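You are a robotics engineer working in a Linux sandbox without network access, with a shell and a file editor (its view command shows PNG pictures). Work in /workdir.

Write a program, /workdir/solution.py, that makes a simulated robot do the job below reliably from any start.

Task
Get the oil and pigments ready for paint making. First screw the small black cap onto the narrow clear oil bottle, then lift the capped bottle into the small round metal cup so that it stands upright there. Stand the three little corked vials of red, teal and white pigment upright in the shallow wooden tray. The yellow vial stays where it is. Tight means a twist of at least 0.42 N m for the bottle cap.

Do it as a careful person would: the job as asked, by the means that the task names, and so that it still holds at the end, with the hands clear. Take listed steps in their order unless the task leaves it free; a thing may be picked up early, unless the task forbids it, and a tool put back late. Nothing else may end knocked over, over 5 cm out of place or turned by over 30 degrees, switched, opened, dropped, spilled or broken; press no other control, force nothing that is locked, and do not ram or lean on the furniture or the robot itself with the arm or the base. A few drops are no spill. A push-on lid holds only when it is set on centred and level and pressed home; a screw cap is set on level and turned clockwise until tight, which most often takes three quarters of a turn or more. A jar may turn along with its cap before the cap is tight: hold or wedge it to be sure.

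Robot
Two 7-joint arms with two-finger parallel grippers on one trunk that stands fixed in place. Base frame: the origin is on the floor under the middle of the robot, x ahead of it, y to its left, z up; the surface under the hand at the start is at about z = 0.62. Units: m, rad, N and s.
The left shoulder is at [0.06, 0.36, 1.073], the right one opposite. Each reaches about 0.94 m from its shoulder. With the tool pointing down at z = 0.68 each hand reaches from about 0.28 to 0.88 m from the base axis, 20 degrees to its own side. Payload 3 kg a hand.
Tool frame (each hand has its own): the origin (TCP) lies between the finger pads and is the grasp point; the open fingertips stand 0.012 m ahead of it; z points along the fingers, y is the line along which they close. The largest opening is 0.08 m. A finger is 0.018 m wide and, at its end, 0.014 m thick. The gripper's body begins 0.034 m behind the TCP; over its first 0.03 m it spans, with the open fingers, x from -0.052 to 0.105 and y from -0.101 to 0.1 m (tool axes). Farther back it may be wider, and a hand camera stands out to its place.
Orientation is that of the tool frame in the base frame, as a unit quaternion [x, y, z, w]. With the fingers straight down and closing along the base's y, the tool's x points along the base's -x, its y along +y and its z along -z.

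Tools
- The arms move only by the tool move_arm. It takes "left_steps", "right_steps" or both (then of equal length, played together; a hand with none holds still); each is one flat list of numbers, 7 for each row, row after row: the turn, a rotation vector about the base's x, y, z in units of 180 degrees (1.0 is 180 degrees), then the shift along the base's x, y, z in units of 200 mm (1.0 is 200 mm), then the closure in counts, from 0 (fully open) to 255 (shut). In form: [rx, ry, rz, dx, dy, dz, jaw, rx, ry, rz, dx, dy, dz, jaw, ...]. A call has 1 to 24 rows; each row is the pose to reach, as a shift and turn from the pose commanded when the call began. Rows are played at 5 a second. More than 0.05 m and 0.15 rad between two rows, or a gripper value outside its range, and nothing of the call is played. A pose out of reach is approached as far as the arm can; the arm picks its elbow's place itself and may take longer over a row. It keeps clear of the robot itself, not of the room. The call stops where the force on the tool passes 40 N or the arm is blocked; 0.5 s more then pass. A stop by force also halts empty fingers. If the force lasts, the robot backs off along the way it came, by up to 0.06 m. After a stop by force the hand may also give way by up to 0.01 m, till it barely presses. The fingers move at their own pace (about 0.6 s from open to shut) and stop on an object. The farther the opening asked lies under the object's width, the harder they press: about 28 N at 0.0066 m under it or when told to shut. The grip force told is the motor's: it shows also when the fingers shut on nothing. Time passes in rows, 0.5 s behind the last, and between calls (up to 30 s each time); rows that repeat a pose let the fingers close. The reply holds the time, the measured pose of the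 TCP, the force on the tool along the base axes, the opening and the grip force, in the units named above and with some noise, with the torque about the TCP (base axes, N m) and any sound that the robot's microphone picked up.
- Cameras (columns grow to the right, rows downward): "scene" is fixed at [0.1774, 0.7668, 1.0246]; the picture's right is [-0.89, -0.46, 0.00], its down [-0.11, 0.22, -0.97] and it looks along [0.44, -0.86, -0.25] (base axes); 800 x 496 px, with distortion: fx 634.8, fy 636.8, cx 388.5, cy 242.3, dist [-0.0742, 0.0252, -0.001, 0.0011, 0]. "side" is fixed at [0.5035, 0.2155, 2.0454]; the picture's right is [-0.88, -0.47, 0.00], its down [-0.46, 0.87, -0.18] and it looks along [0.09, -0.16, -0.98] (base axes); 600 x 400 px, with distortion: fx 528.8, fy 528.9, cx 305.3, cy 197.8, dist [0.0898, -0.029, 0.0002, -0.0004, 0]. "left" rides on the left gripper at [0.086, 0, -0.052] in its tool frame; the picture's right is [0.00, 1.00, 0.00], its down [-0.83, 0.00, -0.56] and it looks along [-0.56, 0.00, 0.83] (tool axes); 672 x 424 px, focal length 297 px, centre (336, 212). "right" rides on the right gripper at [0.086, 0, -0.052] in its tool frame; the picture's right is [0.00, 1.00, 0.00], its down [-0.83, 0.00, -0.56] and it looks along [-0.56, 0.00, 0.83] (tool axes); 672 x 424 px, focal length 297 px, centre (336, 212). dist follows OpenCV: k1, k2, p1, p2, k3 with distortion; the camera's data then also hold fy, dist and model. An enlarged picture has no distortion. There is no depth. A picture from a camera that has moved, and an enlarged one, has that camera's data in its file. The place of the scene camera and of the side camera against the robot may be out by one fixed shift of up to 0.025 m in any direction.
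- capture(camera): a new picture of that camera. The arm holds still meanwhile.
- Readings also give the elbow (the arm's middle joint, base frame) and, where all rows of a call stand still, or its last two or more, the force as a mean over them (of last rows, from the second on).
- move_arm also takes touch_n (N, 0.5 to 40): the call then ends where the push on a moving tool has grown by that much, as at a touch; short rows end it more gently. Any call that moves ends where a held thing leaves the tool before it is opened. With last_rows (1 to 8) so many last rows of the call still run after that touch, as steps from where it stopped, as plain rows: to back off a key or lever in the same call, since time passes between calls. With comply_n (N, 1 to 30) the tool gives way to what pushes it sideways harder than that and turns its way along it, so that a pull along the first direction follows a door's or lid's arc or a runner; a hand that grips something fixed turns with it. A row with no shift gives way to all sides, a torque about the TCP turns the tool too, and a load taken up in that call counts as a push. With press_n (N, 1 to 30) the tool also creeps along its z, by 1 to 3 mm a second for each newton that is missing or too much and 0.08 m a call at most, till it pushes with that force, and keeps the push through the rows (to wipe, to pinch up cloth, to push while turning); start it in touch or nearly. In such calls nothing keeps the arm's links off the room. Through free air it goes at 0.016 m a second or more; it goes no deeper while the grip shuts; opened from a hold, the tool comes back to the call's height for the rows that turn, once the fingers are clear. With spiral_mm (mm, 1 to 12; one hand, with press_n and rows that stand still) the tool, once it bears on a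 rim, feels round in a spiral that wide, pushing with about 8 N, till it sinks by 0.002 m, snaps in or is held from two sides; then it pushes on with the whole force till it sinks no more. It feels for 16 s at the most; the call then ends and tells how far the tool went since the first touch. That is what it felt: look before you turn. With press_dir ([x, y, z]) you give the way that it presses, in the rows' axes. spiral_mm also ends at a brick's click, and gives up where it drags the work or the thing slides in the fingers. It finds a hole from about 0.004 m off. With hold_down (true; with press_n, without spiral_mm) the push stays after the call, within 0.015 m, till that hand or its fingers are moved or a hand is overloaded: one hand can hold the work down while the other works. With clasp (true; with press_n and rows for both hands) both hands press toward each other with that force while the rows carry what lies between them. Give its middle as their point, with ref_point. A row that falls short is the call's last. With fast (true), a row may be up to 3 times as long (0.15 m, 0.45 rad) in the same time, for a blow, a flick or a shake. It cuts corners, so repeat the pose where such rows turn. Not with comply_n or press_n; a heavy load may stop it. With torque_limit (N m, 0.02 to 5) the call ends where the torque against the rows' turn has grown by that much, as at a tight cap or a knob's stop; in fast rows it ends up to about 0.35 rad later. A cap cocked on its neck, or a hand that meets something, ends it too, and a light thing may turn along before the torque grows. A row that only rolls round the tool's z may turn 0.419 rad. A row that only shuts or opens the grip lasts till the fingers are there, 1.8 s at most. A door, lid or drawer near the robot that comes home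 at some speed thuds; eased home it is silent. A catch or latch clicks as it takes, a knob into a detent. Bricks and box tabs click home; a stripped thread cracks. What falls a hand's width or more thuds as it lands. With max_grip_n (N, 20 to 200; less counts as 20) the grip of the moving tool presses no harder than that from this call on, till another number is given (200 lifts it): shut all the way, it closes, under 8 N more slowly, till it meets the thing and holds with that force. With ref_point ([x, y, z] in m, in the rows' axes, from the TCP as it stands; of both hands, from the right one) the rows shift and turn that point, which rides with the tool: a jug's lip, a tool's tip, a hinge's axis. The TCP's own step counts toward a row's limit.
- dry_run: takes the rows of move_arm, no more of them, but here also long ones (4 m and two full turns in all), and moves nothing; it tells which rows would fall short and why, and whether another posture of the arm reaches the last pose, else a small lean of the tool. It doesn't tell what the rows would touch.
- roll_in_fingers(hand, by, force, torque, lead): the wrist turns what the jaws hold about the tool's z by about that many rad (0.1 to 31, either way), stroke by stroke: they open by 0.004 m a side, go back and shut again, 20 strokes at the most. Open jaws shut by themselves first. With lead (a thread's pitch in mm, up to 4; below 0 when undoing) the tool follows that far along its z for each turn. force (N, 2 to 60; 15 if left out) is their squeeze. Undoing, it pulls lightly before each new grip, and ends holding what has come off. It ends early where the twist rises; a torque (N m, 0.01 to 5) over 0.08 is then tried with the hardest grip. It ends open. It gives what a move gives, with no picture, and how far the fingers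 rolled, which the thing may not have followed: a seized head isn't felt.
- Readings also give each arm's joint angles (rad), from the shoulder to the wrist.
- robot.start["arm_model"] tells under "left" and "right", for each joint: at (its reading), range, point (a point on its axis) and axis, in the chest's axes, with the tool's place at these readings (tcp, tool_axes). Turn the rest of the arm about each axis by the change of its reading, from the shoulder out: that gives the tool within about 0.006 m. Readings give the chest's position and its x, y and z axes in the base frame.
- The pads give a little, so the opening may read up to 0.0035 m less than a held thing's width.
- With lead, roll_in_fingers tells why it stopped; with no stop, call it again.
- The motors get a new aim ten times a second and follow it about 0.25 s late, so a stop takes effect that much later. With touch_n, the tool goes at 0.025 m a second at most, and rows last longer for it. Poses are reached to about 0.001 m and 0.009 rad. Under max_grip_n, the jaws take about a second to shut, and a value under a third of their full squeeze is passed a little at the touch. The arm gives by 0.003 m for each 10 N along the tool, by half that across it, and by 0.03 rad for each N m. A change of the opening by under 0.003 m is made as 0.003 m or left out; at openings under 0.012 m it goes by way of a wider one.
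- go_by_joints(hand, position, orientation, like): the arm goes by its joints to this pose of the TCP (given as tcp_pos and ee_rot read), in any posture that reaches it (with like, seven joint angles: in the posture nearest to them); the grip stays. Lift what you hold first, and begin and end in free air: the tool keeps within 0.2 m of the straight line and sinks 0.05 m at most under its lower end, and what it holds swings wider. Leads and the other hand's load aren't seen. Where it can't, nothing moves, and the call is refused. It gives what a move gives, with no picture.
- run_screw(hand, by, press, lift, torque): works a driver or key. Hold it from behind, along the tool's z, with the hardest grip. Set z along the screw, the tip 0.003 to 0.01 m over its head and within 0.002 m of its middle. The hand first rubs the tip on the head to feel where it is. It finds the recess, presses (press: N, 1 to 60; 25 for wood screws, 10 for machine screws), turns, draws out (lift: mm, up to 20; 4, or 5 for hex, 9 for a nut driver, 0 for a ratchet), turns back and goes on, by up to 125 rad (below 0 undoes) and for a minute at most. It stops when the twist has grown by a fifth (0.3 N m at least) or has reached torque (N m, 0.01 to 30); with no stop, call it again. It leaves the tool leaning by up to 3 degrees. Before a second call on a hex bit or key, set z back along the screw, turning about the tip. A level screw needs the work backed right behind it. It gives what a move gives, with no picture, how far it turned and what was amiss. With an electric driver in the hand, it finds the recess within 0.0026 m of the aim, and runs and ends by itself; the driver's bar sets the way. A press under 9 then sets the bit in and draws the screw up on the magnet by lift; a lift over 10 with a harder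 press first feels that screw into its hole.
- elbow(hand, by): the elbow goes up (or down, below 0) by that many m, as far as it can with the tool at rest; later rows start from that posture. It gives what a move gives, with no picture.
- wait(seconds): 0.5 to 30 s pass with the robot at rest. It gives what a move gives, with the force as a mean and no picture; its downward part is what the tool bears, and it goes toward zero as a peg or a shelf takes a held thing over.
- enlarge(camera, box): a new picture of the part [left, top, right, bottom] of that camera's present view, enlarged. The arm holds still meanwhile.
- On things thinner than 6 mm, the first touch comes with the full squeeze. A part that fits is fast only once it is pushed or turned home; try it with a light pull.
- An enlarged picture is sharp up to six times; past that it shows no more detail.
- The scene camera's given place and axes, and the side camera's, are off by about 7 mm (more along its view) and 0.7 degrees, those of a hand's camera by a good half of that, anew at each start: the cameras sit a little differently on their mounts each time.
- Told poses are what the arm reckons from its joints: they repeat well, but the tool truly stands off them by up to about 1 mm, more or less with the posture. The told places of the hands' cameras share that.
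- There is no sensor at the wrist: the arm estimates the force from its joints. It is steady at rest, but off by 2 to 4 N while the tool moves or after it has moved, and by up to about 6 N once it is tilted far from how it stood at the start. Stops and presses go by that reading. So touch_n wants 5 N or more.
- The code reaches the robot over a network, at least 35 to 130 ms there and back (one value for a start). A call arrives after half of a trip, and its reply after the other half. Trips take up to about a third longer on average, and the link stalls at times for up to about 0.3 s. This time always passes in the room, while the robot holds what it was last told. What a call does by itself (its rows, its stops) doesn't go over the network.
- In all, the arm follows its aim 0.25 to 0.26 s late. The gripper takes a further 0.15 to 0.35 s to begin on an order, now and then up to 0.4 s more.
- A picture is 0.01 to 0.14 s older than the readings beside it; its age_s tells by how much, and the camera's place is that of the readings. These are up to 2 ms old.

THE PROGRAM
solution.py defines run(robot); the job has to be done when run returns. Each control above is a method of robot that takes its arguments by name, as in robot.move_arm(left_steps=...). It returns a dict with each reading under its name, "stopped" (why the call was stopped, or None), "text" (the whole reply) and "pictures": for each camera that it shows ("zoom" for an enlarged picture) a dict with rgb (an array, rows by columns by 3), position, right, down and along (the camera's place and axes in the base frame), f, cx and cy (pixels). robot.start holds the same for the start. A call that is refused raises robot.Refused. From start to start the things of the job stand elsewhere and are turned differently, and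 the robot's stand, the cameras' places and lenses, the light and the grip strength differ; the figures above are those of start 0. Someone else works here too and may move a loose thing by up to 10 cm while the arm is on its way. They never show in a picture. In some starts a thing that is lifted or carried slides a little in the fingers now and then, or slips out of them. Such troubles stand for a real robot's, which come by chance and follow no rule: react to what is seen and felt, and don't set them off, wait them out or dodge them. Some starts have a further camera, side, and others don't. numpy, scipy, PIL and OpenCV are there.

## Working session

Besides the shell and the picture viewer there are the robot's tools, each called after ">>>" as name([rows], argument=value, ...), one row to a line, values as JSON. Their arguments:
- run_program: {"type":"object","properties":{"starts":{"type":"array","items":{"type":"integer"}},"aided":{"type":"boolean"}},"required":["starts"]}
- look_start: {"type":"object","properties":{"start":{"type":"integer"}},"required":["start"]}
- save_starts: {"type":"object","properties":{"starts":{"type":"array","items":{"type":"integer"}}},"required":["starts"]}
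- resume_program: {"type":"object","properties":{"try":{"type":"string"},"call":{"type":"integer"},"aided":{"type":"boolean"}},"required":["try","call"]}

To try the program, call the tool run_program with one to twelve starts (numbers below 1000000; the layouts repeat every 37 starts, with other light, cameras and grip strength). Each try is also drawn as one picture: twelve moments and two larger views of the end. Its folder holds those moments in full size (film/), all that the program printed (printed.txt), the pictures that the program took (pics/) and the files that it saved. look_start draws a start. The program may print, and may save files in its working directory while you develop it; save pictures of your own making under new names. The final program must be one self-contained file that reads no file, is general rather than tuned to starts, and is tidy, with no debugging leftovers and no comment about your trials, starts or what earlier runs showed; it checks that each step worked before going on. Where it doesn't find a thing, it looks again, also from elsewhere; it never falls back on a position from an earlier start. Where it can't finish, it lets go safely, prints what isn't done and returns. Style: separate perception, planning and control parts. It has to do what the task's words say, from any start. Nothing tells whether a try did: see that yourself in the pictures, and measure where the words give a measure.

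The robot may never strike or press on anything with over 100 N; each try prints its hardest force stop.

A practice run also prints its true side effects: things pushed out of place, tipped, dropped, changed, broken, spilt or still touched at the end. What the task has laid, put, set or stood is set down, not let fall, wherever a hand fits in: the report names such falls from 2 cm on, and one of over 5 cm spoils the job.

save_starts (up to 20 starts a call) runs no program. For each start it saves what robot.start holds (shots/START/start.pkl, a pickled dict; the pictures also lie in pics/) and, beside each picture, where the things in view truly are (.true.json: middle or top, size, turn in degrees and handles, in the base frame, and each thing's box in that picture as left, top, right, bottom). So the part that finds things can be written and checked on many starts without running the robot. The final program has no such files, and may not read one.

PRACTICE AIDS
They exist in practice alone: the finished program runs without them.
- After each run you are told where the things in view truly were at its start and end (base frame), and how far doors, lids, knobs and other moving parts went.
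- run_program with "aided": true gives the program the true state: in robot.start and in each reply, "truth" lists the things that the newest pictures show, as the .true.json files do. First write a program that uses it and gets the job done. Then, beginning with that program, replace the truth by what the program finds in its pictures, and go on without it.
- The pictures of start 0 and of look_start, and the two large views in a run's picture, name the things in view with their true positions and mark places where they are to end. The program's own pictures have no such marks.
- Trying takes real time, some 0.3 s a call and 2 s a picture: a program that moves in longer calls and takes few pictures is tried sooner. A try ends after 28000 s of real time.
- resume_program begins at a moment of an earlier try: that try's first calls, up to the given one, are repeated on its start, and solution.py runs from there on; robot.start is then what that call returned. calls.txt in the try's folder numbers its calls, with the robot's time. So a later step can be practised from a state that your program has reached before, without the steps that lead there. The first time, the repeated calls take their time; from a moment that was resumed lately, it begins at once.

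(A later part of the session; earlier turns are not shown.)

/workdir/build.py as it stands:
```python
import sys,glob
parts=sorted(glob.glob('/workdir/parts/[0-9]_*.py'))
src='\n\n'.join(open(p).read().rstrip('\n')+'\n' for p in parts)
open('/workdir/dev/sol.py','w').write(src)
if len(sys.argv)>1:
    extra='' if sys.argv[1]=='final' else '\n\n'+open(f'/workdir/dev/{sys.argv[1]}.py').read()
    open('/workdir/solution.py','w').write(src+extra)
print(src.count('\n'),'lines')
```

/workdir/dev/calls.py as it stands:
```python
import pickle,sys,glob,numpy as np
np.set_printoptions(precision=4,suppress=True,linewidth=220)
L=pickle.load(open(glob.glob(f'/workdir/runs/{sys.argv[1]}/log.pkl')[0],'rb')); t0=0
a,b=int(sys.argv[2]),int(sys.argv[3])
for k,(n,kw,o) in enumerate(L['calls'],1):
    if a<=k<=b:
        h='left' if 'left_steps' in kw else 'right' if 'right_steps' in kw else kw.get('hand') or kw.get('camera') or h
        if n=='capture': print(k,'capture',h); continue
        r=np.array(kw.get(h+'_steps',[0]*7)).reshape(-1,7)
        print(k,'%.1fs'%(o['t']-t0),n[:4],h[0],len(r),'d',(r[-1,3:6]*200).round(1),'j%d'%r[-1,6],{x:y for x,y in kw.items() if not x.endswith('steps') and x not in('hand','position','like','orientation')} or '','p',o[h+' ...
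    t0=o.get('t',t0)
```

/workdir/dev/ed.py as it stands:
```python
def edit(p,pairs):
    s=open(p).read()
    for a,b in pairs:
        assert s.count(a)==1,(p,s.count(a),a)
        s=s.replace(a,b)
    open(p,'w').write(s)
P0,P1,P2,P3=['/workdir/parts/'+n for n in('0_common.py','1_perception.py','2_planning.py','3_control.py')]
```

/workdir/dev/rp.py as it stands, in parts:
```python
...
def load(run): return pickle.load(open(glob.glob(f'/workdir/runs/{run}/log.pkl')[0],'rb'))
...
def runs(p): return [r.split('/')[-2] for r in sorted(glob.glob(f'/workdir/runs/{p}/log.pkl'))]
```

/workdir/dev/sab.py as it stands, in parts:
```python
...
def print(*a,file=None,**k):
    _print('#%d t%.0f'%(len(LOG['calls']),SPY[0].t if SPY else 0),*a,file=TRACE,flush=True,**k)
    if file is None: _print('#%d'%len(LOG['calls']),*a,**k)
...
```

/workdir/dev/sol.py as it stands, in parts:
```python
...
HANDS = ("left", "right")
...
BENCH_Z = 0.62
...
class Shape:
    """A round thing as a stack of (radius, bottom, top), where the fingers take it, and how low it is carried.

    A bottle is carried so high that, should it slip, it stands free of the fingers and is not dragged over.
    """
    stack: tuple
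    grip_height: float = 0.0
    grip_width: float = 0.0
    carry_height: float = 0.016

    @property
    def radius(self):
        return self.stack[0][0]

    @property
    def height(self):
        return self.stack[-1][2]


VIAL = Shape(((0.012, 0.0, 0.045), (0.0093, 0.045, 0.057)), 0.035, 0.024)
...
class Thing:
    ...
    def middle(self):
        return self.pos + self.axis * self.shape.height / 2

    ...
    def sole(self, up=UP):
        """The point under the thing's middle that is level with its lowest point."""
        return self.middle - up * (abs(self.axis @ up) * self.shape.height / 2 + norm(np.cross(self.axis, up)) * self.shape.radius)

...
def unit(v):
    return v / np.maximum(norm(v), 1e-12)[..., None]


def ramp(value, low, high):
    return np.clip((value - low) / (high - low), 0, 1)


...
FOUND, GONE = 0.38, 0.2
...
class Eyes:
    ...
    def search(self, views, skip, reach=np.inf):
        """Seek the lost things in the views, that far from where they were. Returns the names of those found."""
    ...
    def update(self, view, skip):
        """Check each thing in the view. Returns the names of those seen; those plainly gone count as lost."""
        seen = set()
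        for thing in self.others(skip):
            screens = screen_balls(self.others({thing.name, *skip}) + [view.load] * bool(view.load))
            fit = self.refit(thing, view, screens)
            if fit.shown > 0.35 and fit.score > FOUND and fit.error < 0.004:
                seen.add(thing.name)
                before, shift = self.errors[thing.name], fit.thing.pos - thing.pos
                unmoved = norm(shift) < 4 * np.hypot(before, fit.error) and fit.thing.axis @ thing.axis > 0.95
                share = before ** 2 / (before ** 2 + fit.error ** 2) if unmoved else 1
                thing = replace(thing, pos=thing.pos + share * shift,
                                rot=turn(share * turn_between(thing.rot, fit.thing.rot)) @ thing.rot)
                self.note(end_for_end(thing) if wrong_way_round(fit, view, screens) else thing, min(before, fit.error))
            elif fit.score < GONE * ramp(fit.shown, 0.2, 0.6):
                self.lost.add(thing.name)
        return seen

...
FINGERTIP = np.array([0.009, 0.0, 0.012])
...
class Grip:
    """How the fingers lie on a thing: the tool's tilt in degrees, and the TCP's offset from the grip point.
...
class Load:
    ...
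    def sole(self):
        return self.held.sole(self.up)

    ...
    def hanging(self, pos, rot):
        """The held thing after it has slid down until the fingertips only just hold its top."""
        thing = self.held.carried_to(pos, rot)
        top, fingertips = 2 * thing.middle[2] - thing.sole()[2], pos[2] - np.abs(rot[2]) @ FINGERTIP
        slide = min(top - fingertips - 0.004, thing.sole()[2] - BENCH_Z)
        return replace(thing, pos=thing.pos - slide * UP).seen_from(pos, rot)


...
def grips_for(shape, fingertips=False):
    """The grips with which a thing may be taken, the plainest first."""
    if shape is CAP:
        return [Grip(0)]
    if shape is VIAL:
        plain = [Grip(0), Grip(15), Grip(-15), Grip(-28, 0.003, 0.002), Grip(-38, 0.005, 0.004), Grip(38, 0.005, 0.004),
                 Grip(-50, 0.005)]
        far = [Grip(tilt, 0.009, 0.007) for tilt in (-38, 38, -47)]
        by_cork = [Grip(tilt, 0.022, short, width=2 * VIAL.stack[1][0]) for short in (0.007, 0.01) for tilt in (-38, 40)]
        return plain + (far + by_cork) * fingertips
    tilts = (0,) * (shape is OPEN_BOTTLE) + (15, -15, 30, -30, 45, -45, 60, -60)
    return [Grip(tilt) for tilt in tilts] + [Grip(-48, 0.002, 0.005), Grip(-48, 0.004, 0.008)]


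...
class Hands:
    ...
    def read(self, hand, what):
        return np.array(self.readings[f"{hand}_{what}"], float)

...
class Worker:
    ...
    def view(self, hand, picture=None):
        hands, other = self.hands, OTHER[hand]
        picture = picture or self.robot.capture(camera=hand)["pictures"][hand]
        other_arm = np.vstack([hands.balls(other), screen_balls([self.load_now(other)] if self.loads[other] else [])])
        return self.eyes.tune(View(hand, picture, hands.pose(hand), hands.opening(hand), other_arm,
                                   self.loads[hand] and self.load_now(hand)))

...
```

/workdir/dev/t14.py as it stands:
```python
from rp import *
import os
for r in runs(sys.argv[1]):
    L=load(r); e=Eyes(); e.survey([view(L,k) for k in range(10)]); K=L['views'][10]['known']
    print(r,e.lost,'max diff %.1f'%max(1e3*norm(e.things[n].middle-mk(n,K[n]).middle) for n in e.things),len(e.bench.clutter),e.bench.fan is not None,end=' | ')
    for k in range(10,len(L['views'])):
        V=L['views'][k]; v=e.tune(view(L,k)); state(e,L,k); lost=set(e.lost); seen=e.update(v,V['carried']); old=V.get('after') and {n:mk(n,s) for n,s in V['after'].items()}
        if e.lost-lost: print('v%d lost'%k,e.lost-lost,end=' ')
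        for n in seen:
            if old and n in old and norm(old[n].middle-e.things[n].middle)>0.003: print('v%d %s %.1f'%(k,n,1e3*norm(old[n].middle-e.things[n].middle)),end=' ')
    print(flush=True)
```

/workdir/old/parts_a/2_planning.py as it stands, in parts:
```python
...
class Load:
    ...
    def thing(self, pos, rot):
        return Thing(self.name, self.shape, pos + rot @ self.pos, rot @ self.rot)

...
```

View /workdir/pics/m.png

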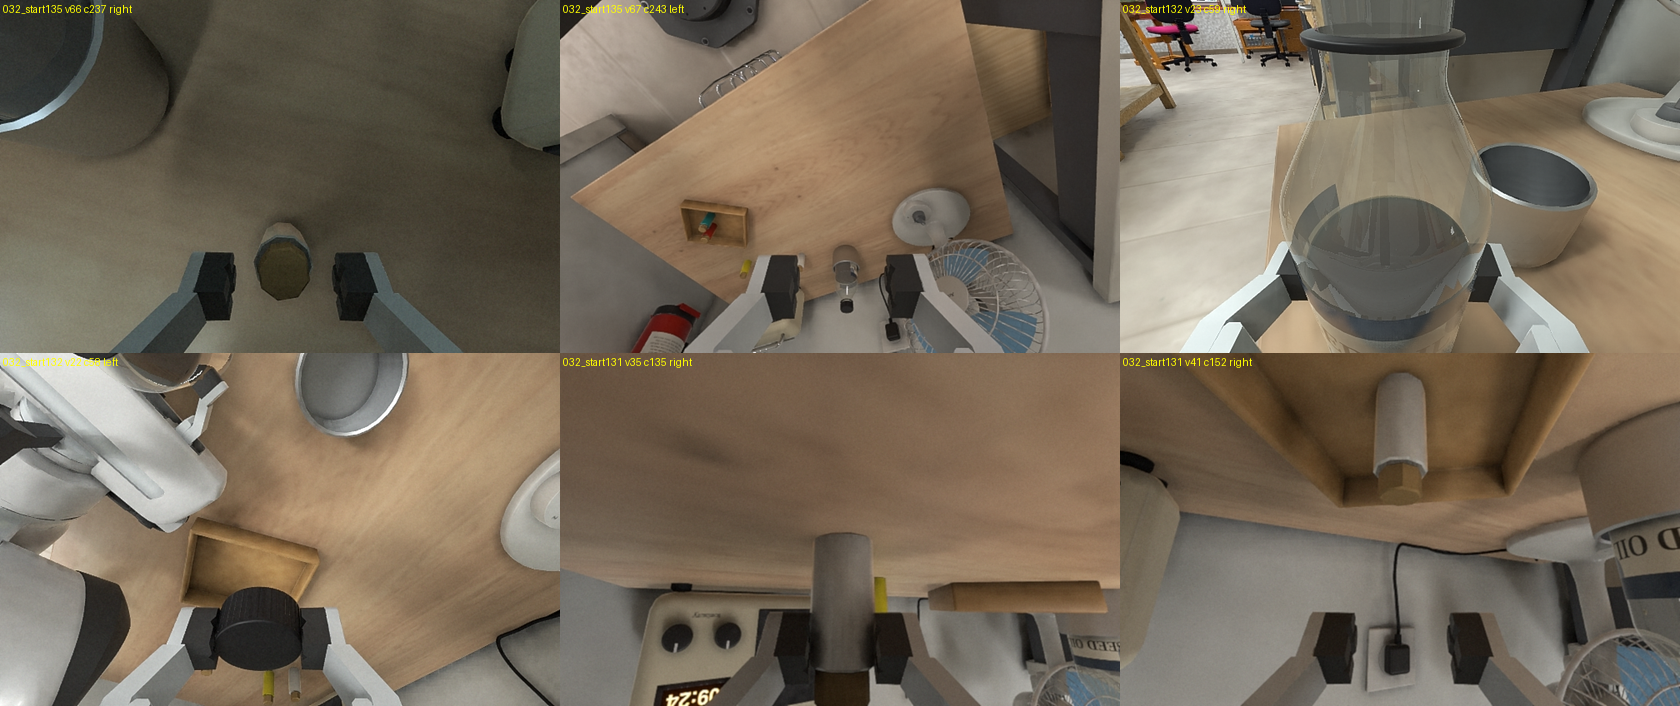

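```bash
cd /workdir; export OMP_NUM_THREADS=1 OPENBLAS_NUM_THREADS=1; python3 dev/calls.py 021_start24 138 150 | cut -c1-170; echo;  python3 dev/calls.py 021_start35 214 224| cut -c1-170; echo; python3 dev/calls.py 023_start109 131 141| cut -c1-170; python3 - <<'E'
import sys,json; sys.path[:0]=['dev']
from rp import *
import collections
o=collections.defaultdict(list)
for r in runs('02[39]_*')+runs('03*'):
    L=load(r); prev={'left':0,'right':0}
    for n,kw,out in L['calls']:
        for h in HANDS:
            if h+'_steps' in kw:
                j=kw[h+'_steps'][-1]
                if j==255 and prev[h]!=255:
                    R=Rotation.from_quat(out[h+'_ee_rot']).as_matrix(); z=out[h+'_tcp_pos'][2]
                    o[(round(z*200)/200,round(np.degrees(np.arcsin(-R[2,0]))/5)*5)].append(out[h+'_opening'])
                prev[h]=j
for k in sorted(o): print(k,len(o[k]),min(o[k]),np.median(o[k]),max(o[k]))
E
```

```text
138 3.7s move r 13 d [ -0.5  -0.3 -75. ] j131 {'touch_n': 10} p [0.8408, -0.0344, 0.6777] F [-1.1, 0.1, 0.4] T [-0.05, -0.06, 0.11] op 0.0389 
139 capture right
140 1.3s move r 1 d [0. 0. 0.] j255  p [0.8407, -0.0345, 0.6777] F [-0.7, 0.5, 1.0] T [-0.16, 0.03, 0.13] op 0.0174 
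141 1.7s move r 2 d [ 0.  0. 16.] j255  p [0.8405, -0.0341, 0.6929] F [-0.6, -0.4, -0.8] T [-0.05, -0.09, 0.08] op 0.0174 
142 1.8s move r 6 d [-75.7 -68.5   0. ] j255  p [0.765, -0.1037, 0.6939] F [-1.1, 1.2, -1.7] T [-0.11, -0.37, -0.08] op 0.0174 
143 capture right
144 1.1s move r 2 d [ 0. -0. -6.] j255 {'touch_n': 7} p [0.7649, -0.1031, 0.6873] F [-1.7, 0.9, -0.1] T [-0.03, -0.27, 0.04] op 0.0174 
145 2.5s move r 12 d [  0.   0. -17.] j255 {'touch_n': 5} p [0.7651, -0.1028, 0.6777] F [-0.9, 0.3, 0.8] T [-0.13, -0.17, 0.06] op 0.0174 stopped in row 10 (right hand): 
146 1.2s move r 1 d [0. 0. 0.] j161  p [0.7651, -0.1028, 0.6776] F [-0.7, 0.4, 0.7] T [-0.13, -0.16, 0.06] op 0.0292 
147 1.5s move r 5 d [-0.1 -0.2 74.3] j161  p [0.7649, -0.1036, 0.7514] F [-0.8, 1.0, -0.7] T [-0.08, -0.21, -0.21] op 0.0292 
148 capture right
149 7.6s go_b r 1 d [0 0 0] j0  p [0.7755, -0.1039, 0.7995] F [-0.5, 0.3, -0.8] T [0.01, -0.03, 0.07] op 0.0292 
150 1.0s go_b r 1 d [0 0 0] j0  p [0.7762, -0.1033, 0.7306] F [-1.0, -0.1, 0.6] T [-0.07, -0.16, 0.14] op 0.0292 

214 3.8s move r 13 d [ -0.6  -0.1 -75. ] j131 {'touch_n': 10} p [0.8342, -0.0085, 0.6771] F [0.3, 0.7, 1.9] T [-0.19, 0.1, 0.15] op 0.0385 
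215 capture right
216 1.1s move r 1 d [ 0.5 -0.2 -0.1] j131  p [0.8352, -0.0096, 0.6772] F [0.7, 0.1, 1.7] T [-0.11, 0.09, 0.13] op 0.0385 
217 1.4s move r 1 d [0. 0. 0.] j255  p [0.8352, -0.0096, 0.6773] F [0.6, 0.4, 3.1] T [-0.2, 0.15, 0.04] op 0.0174 
218 1.9s move r 2 d [ 0.   0.  16.1] j255  p [0.8345, -0.0092, 0.6929] F [1.4, -1.6, 1.6] T [-0.07, 0.03, 0.17] op 0.0174 
219 2.0s move r 7 d [ -42.9 -116.3    0. ] j255  p [0.7921, -0.1254, 0.6939] F [0.6, -1.2, 0.1] T [0.03, 0.14, 0.09] op 0.0174 
220 capture right
221 1.3s move r 2 d [ 0.  0. -6.] j255 {'touch_n': 7} p [0.7924, -0.1255, 0.6874] F [0.7, -0.4, 0.6] T [-0.09, 0.06, 0.16] op 0.0174 
222 2.8s move r 12 d [  0.   0. -17.] j255 {'touch_n': 5} p [0.7927, -0.1256, 0.6775] F [1.0, -1.2, 0.4] T [-0.11, 0.21, 0.22] op 0.0174 stopped in row 11 (right hand): t
223 1.3s move r 1 d [0. 0. 0.] j161  p [0.7927, -0.1256, 0.6774] F [1.3, -1.0, 0.0] T [-0.09, 0.25, 0.24] op 0.0294 
224 1.7s move r 5 d [-0.4  0.  74.5] j161  p [0.7917, -0.1258, 0.7516] F [0.8, -0.6, 2.3] T [-0.14, 0.23, -0.02] op 0.0294 

131 3.7s move r 13 d [ -0.9  -0.4 -75. ] j131 {'touch_n': 10} p [0.8343, -0.0081, 0.6773] F [-1.1, -1.1, 0.2] T [-0.07, -0.11, -0.06] op 0.0384 
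132 capture right
133 0.9s move r 1 d [ 0.6 -0.1 -0.2] j131  p [0.8354, -0.0086, 0.6768] F [-0.3, -0.9, -0.3] T [-0.08, -0.01, -0.08] op 0.0384 
134 1.2s move r 1 d [0. 0. 0.] j255  p [0.8358, -0.0088, 0.6779] F [-0.1, -1.1, 2.4] T [-0.02, 0.16, -0.01] op 0.0174 
135 2.2s move r 5 d [ 0.   0.  73.6] j255  p [0.8356, -0.0094, 0.7494] F [-0.9, -0.2, -2.4] T [0.09, -0.16, 0.01] op 0.0174 
136 2.0s move r 7 d [ -43.6 -117.3    6.6] j255  p [0.7917, -0.1256, 0.7569] F [-1.8, -1.1, -0.3] T [0.14, -0.18, -0.09] op 0.0174 
137 capture right
138 3.8s move r 15 d [  0.   0. -70.] j255 {'touch_n': 7} p [0.7927, -0.1258, 0.687] F [-1.5, -1.7, 1.2] T [0.07, 0.01, -0.03] op 0.0174 
139 2.7s move r 21 d [  0.   0. -30.] j255 {'touch_n': 5} p [0.7928, -0.1255, 0.6776] F [-1.5, -1.1, 0.2] T [0.15, -0.11, 0.03] op 0.0174 stopped in row 11 (right hand): 
140 1.1s move r 1 d [0. 0. 0.] j161  p [0.7928, -0.1255, 0.6775] F [-1.2, -1.0, -0.3] T [0.16, -0.13, 0.03] op 0.0294 
141 1.8s move r 6 d [-0.5 -0.1 79.3] j161  p [0.7915, -0.1259, 0.7563] F [-0.6, -1.0, -2.2] T [0.0, -0.11, 0.06] op 0.0294 
(0.635, -50) 1 0.0325 0.0325 0.0325
(0.635, -45) 1 0.0325 0.0325 0.0325
(0.635, 0) 58 0.0181 0.0327 0.0346
(0.635, 15) 1 0.0325 0.0325 0.0325
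(0.635, 20) 5 0.0227 0.0229 0.023
(0.635, 30) 3 0.0326 0.0328 0.034
(0.64, -15) 2 0.0221 0.02255 0.023
(0.64, 15) 2 0.0229 0.022949999999999998 0.023
(0.64, 20) 1 0.0228 0.0228 0.0228
(0.655, -15) 2 0.0235 0.02375 0.024
(0.655, 0) 99 0.0228 0.0238 0.0633
(0.655, 15) 31 0.0227 0.0235 0.024
(0.66, -40) 6 0.0221 0.022350000000000002 0.0231
(0.66, -30) 12 0.0228 0.023350000000000003 0.0238
(0.66, 40) 8 0.022 0.0228 0.023
(0.675, -40) 3 0.0216 0.0216 0.0216
(0.675, -25) 1 0.0 0.0 0.0
(0.675, 35) 1 0.0 0.0 0.0
(0.675, 40) 4 0.0 0.0216 0.0216
(0.68, -50) 1 0.0 0.0 0.0
(0.68, -40) 1 0.0174 0.0174 0.0174
(0.685, -45) 1 0.0 0.0 0.0
(0.685, 0) 2 0.0163 0.0163 0.0163
(0.69, -90) 56 0.0613 0.0629 0.0634
(0.7, -30) 1 0.0 0.0 0.0
(0.76, 40) 2 0.0 0.0 0.0
(0.77, -25) 1 0.0 0.0 0.0
(0.77, 55) 1 0.0 0.0 0.0
(0.78, -30) 1 0.0279 0.0279 0.0279
(0.78, -15) 3 0.0282 0.0282 0.0282
(0.78, 0) 27 0.0273 0.0279 0.0283
(0.78, 15) 3 0.0278 0.0279 0.0281
(0.78, 30) 6 0.0275 0.027700000000000002 0.0284
(0.78, 45) 1 0.0279 0.0279 0.0279
(0.785, -60) 1 0.033 0.033 0.033
(0.785, -50) 2 0.0326 0.0327 0.0328
(0.785, -45) 5 0.0331 0.0333 0.0335
(0.785, -30) 4 0.0333 0.03345 0.0337
(0.785, 0) 8 0.0 0.0333 0.0334
(0.785, 15) 27 0.0331 0.0334 0.0337
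(0.785, 30) 3 0.0334 0.0334 0.0336
(0.785, 45) 7 0.0332 0.0332 0.0336
(0.79, 0) 90 0.0323 0.0327 0.0336
(0.795, 0) 1 0.0329 0.0329 0.0329
```

```bash
cd /workdir; export OMP_NUM_THREADS=1 OPENBLAS_NUM_THREADS=1; python3 - <<'E'
import sys; sys.path[:0]=['dev']
from ed import *
edit(P2,[('''        by_cork = [Grip(tilt, 0.022, short, width=2 * VIAL.stack[1][0]) for short in (0.007, 0.01) for tilt in (-38, 40)]
        return plain + (far + by_cork) * fingertips
''','''        cork_or_glass = VIAL.stack[1][0] + VIAL.radius
        by_top = [Grip(tilt, 0.022, short, width=cork_or_glass) for short in (0.007, 0.01) for tilt in (-38, 40)]
        return plain + (far + by_top) * fingertips
''')])
edit(P1,[('''        """Check each thing in the view. Returns the names of those seen; those plainly gone count as lost."""
''','''        """Check each thing in the view. Returns the names of those seen; those plainly gone count as lost.

        Only a view from above shows a thing's rims well enough to tell that it is gone.
        """
'''),
('''            elif fit.score < GONE * ramp(fit.shown, 0.2, 0.6):
''','''            elif fit.score < GONE * ramp(fit.shown, 0.2, 0.6) and unit(view.origin - thing.top)[2] > 0.15:
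''')])
edit(P0,[('''    @property
    def grip_point(self):''','''    @property
    def top(self):
        return 2 * self.middle - self.sole()

    @property
    def grip_point(self):''')])
edit(P2,[('''        top, fingertips = 2 * thing.middle[2] - thing.sole()[2], pos[2] - np.abs(rot[2]) @ FINGERTIP
        slide = min(top - fingertips - 0.004, thing.sole()[2] - BENCH_Z)
''','''        fingertips = pos[2] - np.abs(rot[2]) @ FINGERTIP
        slide = min(thing.top[2] - fingertips - 0.004, thing.sole()[2] - BENCH_Z)
''')])
E
python3 build.py; head -8 runs/032_start129/trace.txt; python3 dev/calls.py 032_start129 20 33 | cut -c1-250; python3 dev/t14.py '032_start13[12]'
```

```text
2115 lines
#17 t21 pick bottle left tilt0 [0.424 0.184 0.781] c0.2
#26 t63 set_down left [0.442 0.147 0.62 ]
#28 t67    height 5.2
#31 t70 hold_bottle bottle left tilt-88 [0.444 0.151 0.688] c0.0
#43 t92 pick cap right tilt0 [0.56  0.06  0.634] c0.1
#63 t121    height 8.5
#64 t126 screw_cap right
#101 t186 pick bottle right tilt15 [0.443 0.147 0.784] c0.5
20 capture left
21 3.9s move l 13 d [  0.   -0.3 -75. ] j102 {'touch_n': 10} p [0.4241, 0.1832, 0.7815] F [2.7, 3.8, -0.5] T [-0.16, 0.29, 0.13] op 0.0481 
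22 capture left
23 2.0s move l 1 d [0. 0. 0.] j255  p [0.4241, 0.1832, 0.7816] F [2.9, 4.2, -0.5] T [-0.18, 0.29, 0.13] op 0.0281 
24 1.8s move l 3 d [ 0.  0. 30.] j255  p [0.4234, 0.1834, 0.8106] F [2.4, 1.1, -4.3] T [-0.02, 0.39, 0.01] op 0.0281 
25 1.3s move l 3 d [ 18.3 -36.3   0. ] j255  p [0.4424, 0.1473, 0.8105] F [-0.3, 1.8, -4.7] T [-0.09, 0.01, 0.07] op 0.0281 
26 capture left
27 1.9s move l 5 d [  0.  -0. -20.] j255 {'touch_n': 7} p [0.4422, 0.1471, 0.7913] F [-0.2, 0.2, -3.0] T [0.05, 0.05, 0.09] op 0.0281 
28 2.0s move l 21 d [  0.   0. -30.] j255 {'touch_n': 5} p [0.4423, 0.1471, 0.7862] F [0.4, 1.6, -5.1] T [-0.13, -0.02, 0.03] op 0.0278 stopped in row 7 (left hand): the force on the tool changed by as much as w
29 1.1s move l 1 d [0. 0. 0.] j128  p [0.4424, 0.1471, 0.7862] F [0.2, 1.5, -2.8] T [-0.11, -0.02, 0.03] op 0.04 
30 1.6s move l 5 d [-0.3 -0.1 69.8] j128  p [0.4417, 0.1465, 0.8555] F [0.2, 1.6, -2.4] T [-0.01, -0.01, 0.03] op 0.04 
31 capture left
32 5.7s go_b l 1 d [0 0 0] j0  p [0.4413, 0.1466, 0.9257] F [1.7, 1.8, -2.3] T [-0.2, 0.14, 0.04] op 0.04 
33 2.3s go_b l 1 d [0 0 0] j0  p [0.4623, 0.2026, 0.8378] F [0.8, 3.6, -1.5] T [0.08, -0.06, -0.15] op 0.04 
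032_start131 set() max diff 0.0 2 True | 
032_start132 set() max diff 0.0 2 True | 
```

```bash
cd /workdir; python3 - <<'E'
import glob,re
n=0
for f in sorted(glob.glob('runs/02[3-9]*/trace.txt')+glob.glob('runs/03*/trace.txt')):
    L=open(f).read().splitlines()
    for a,b in zip(L,L[1:]):
        m=re.search(r'height (\S+)',b)
        if m and 'set_down' in a:
            n+=1
            if abs(float(m[1]))>2.5: print(f.split('/')[1],a,'|',b)
print(n)
E
```

```text
023_start105 #26 t66 set_down left [0.522 0.277 0.62 ] | #27 t67    height 16.9
027_start0 #138 t257 set_down right [ 0.847 -0.06   0.625] | #140 t261    height 15.5
027_start1 #136 t313 set_down right [ 0.785 -0.074  0.625] | #137 t316    height 24.4
027_start2 #42 t107 set_down right [0.382 0.217 0.62 ] | #44 t111    height 2.7
027_start2 #106 t219 set_down left [0.856 0.026 0.628] | #109 t225    height 2.8
029_start113 #142 t246 set_down right [ 0.73  -0.011  0.625] | #144 t250    height 33.7
029_start113 #148 t254 set_down right [ 0.632 -0.108  0.62 ] | #149 t258    height 33.4
030_start18 #103 t225 set_down left [0.577 0.192 0.62 ] | #105 t230    height -4.3
030_start18 #120 t255 set_down left [0.637 0.102 0.62 ] | #124 t259    height 11.5
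032_start129 #26 t63 set_down left [0.442 0.147 0.62 ] | #28 t67    height 5.2
352
```

```bash
cd /workdir; python3 build.py spy
```

```text
2115 lines
```

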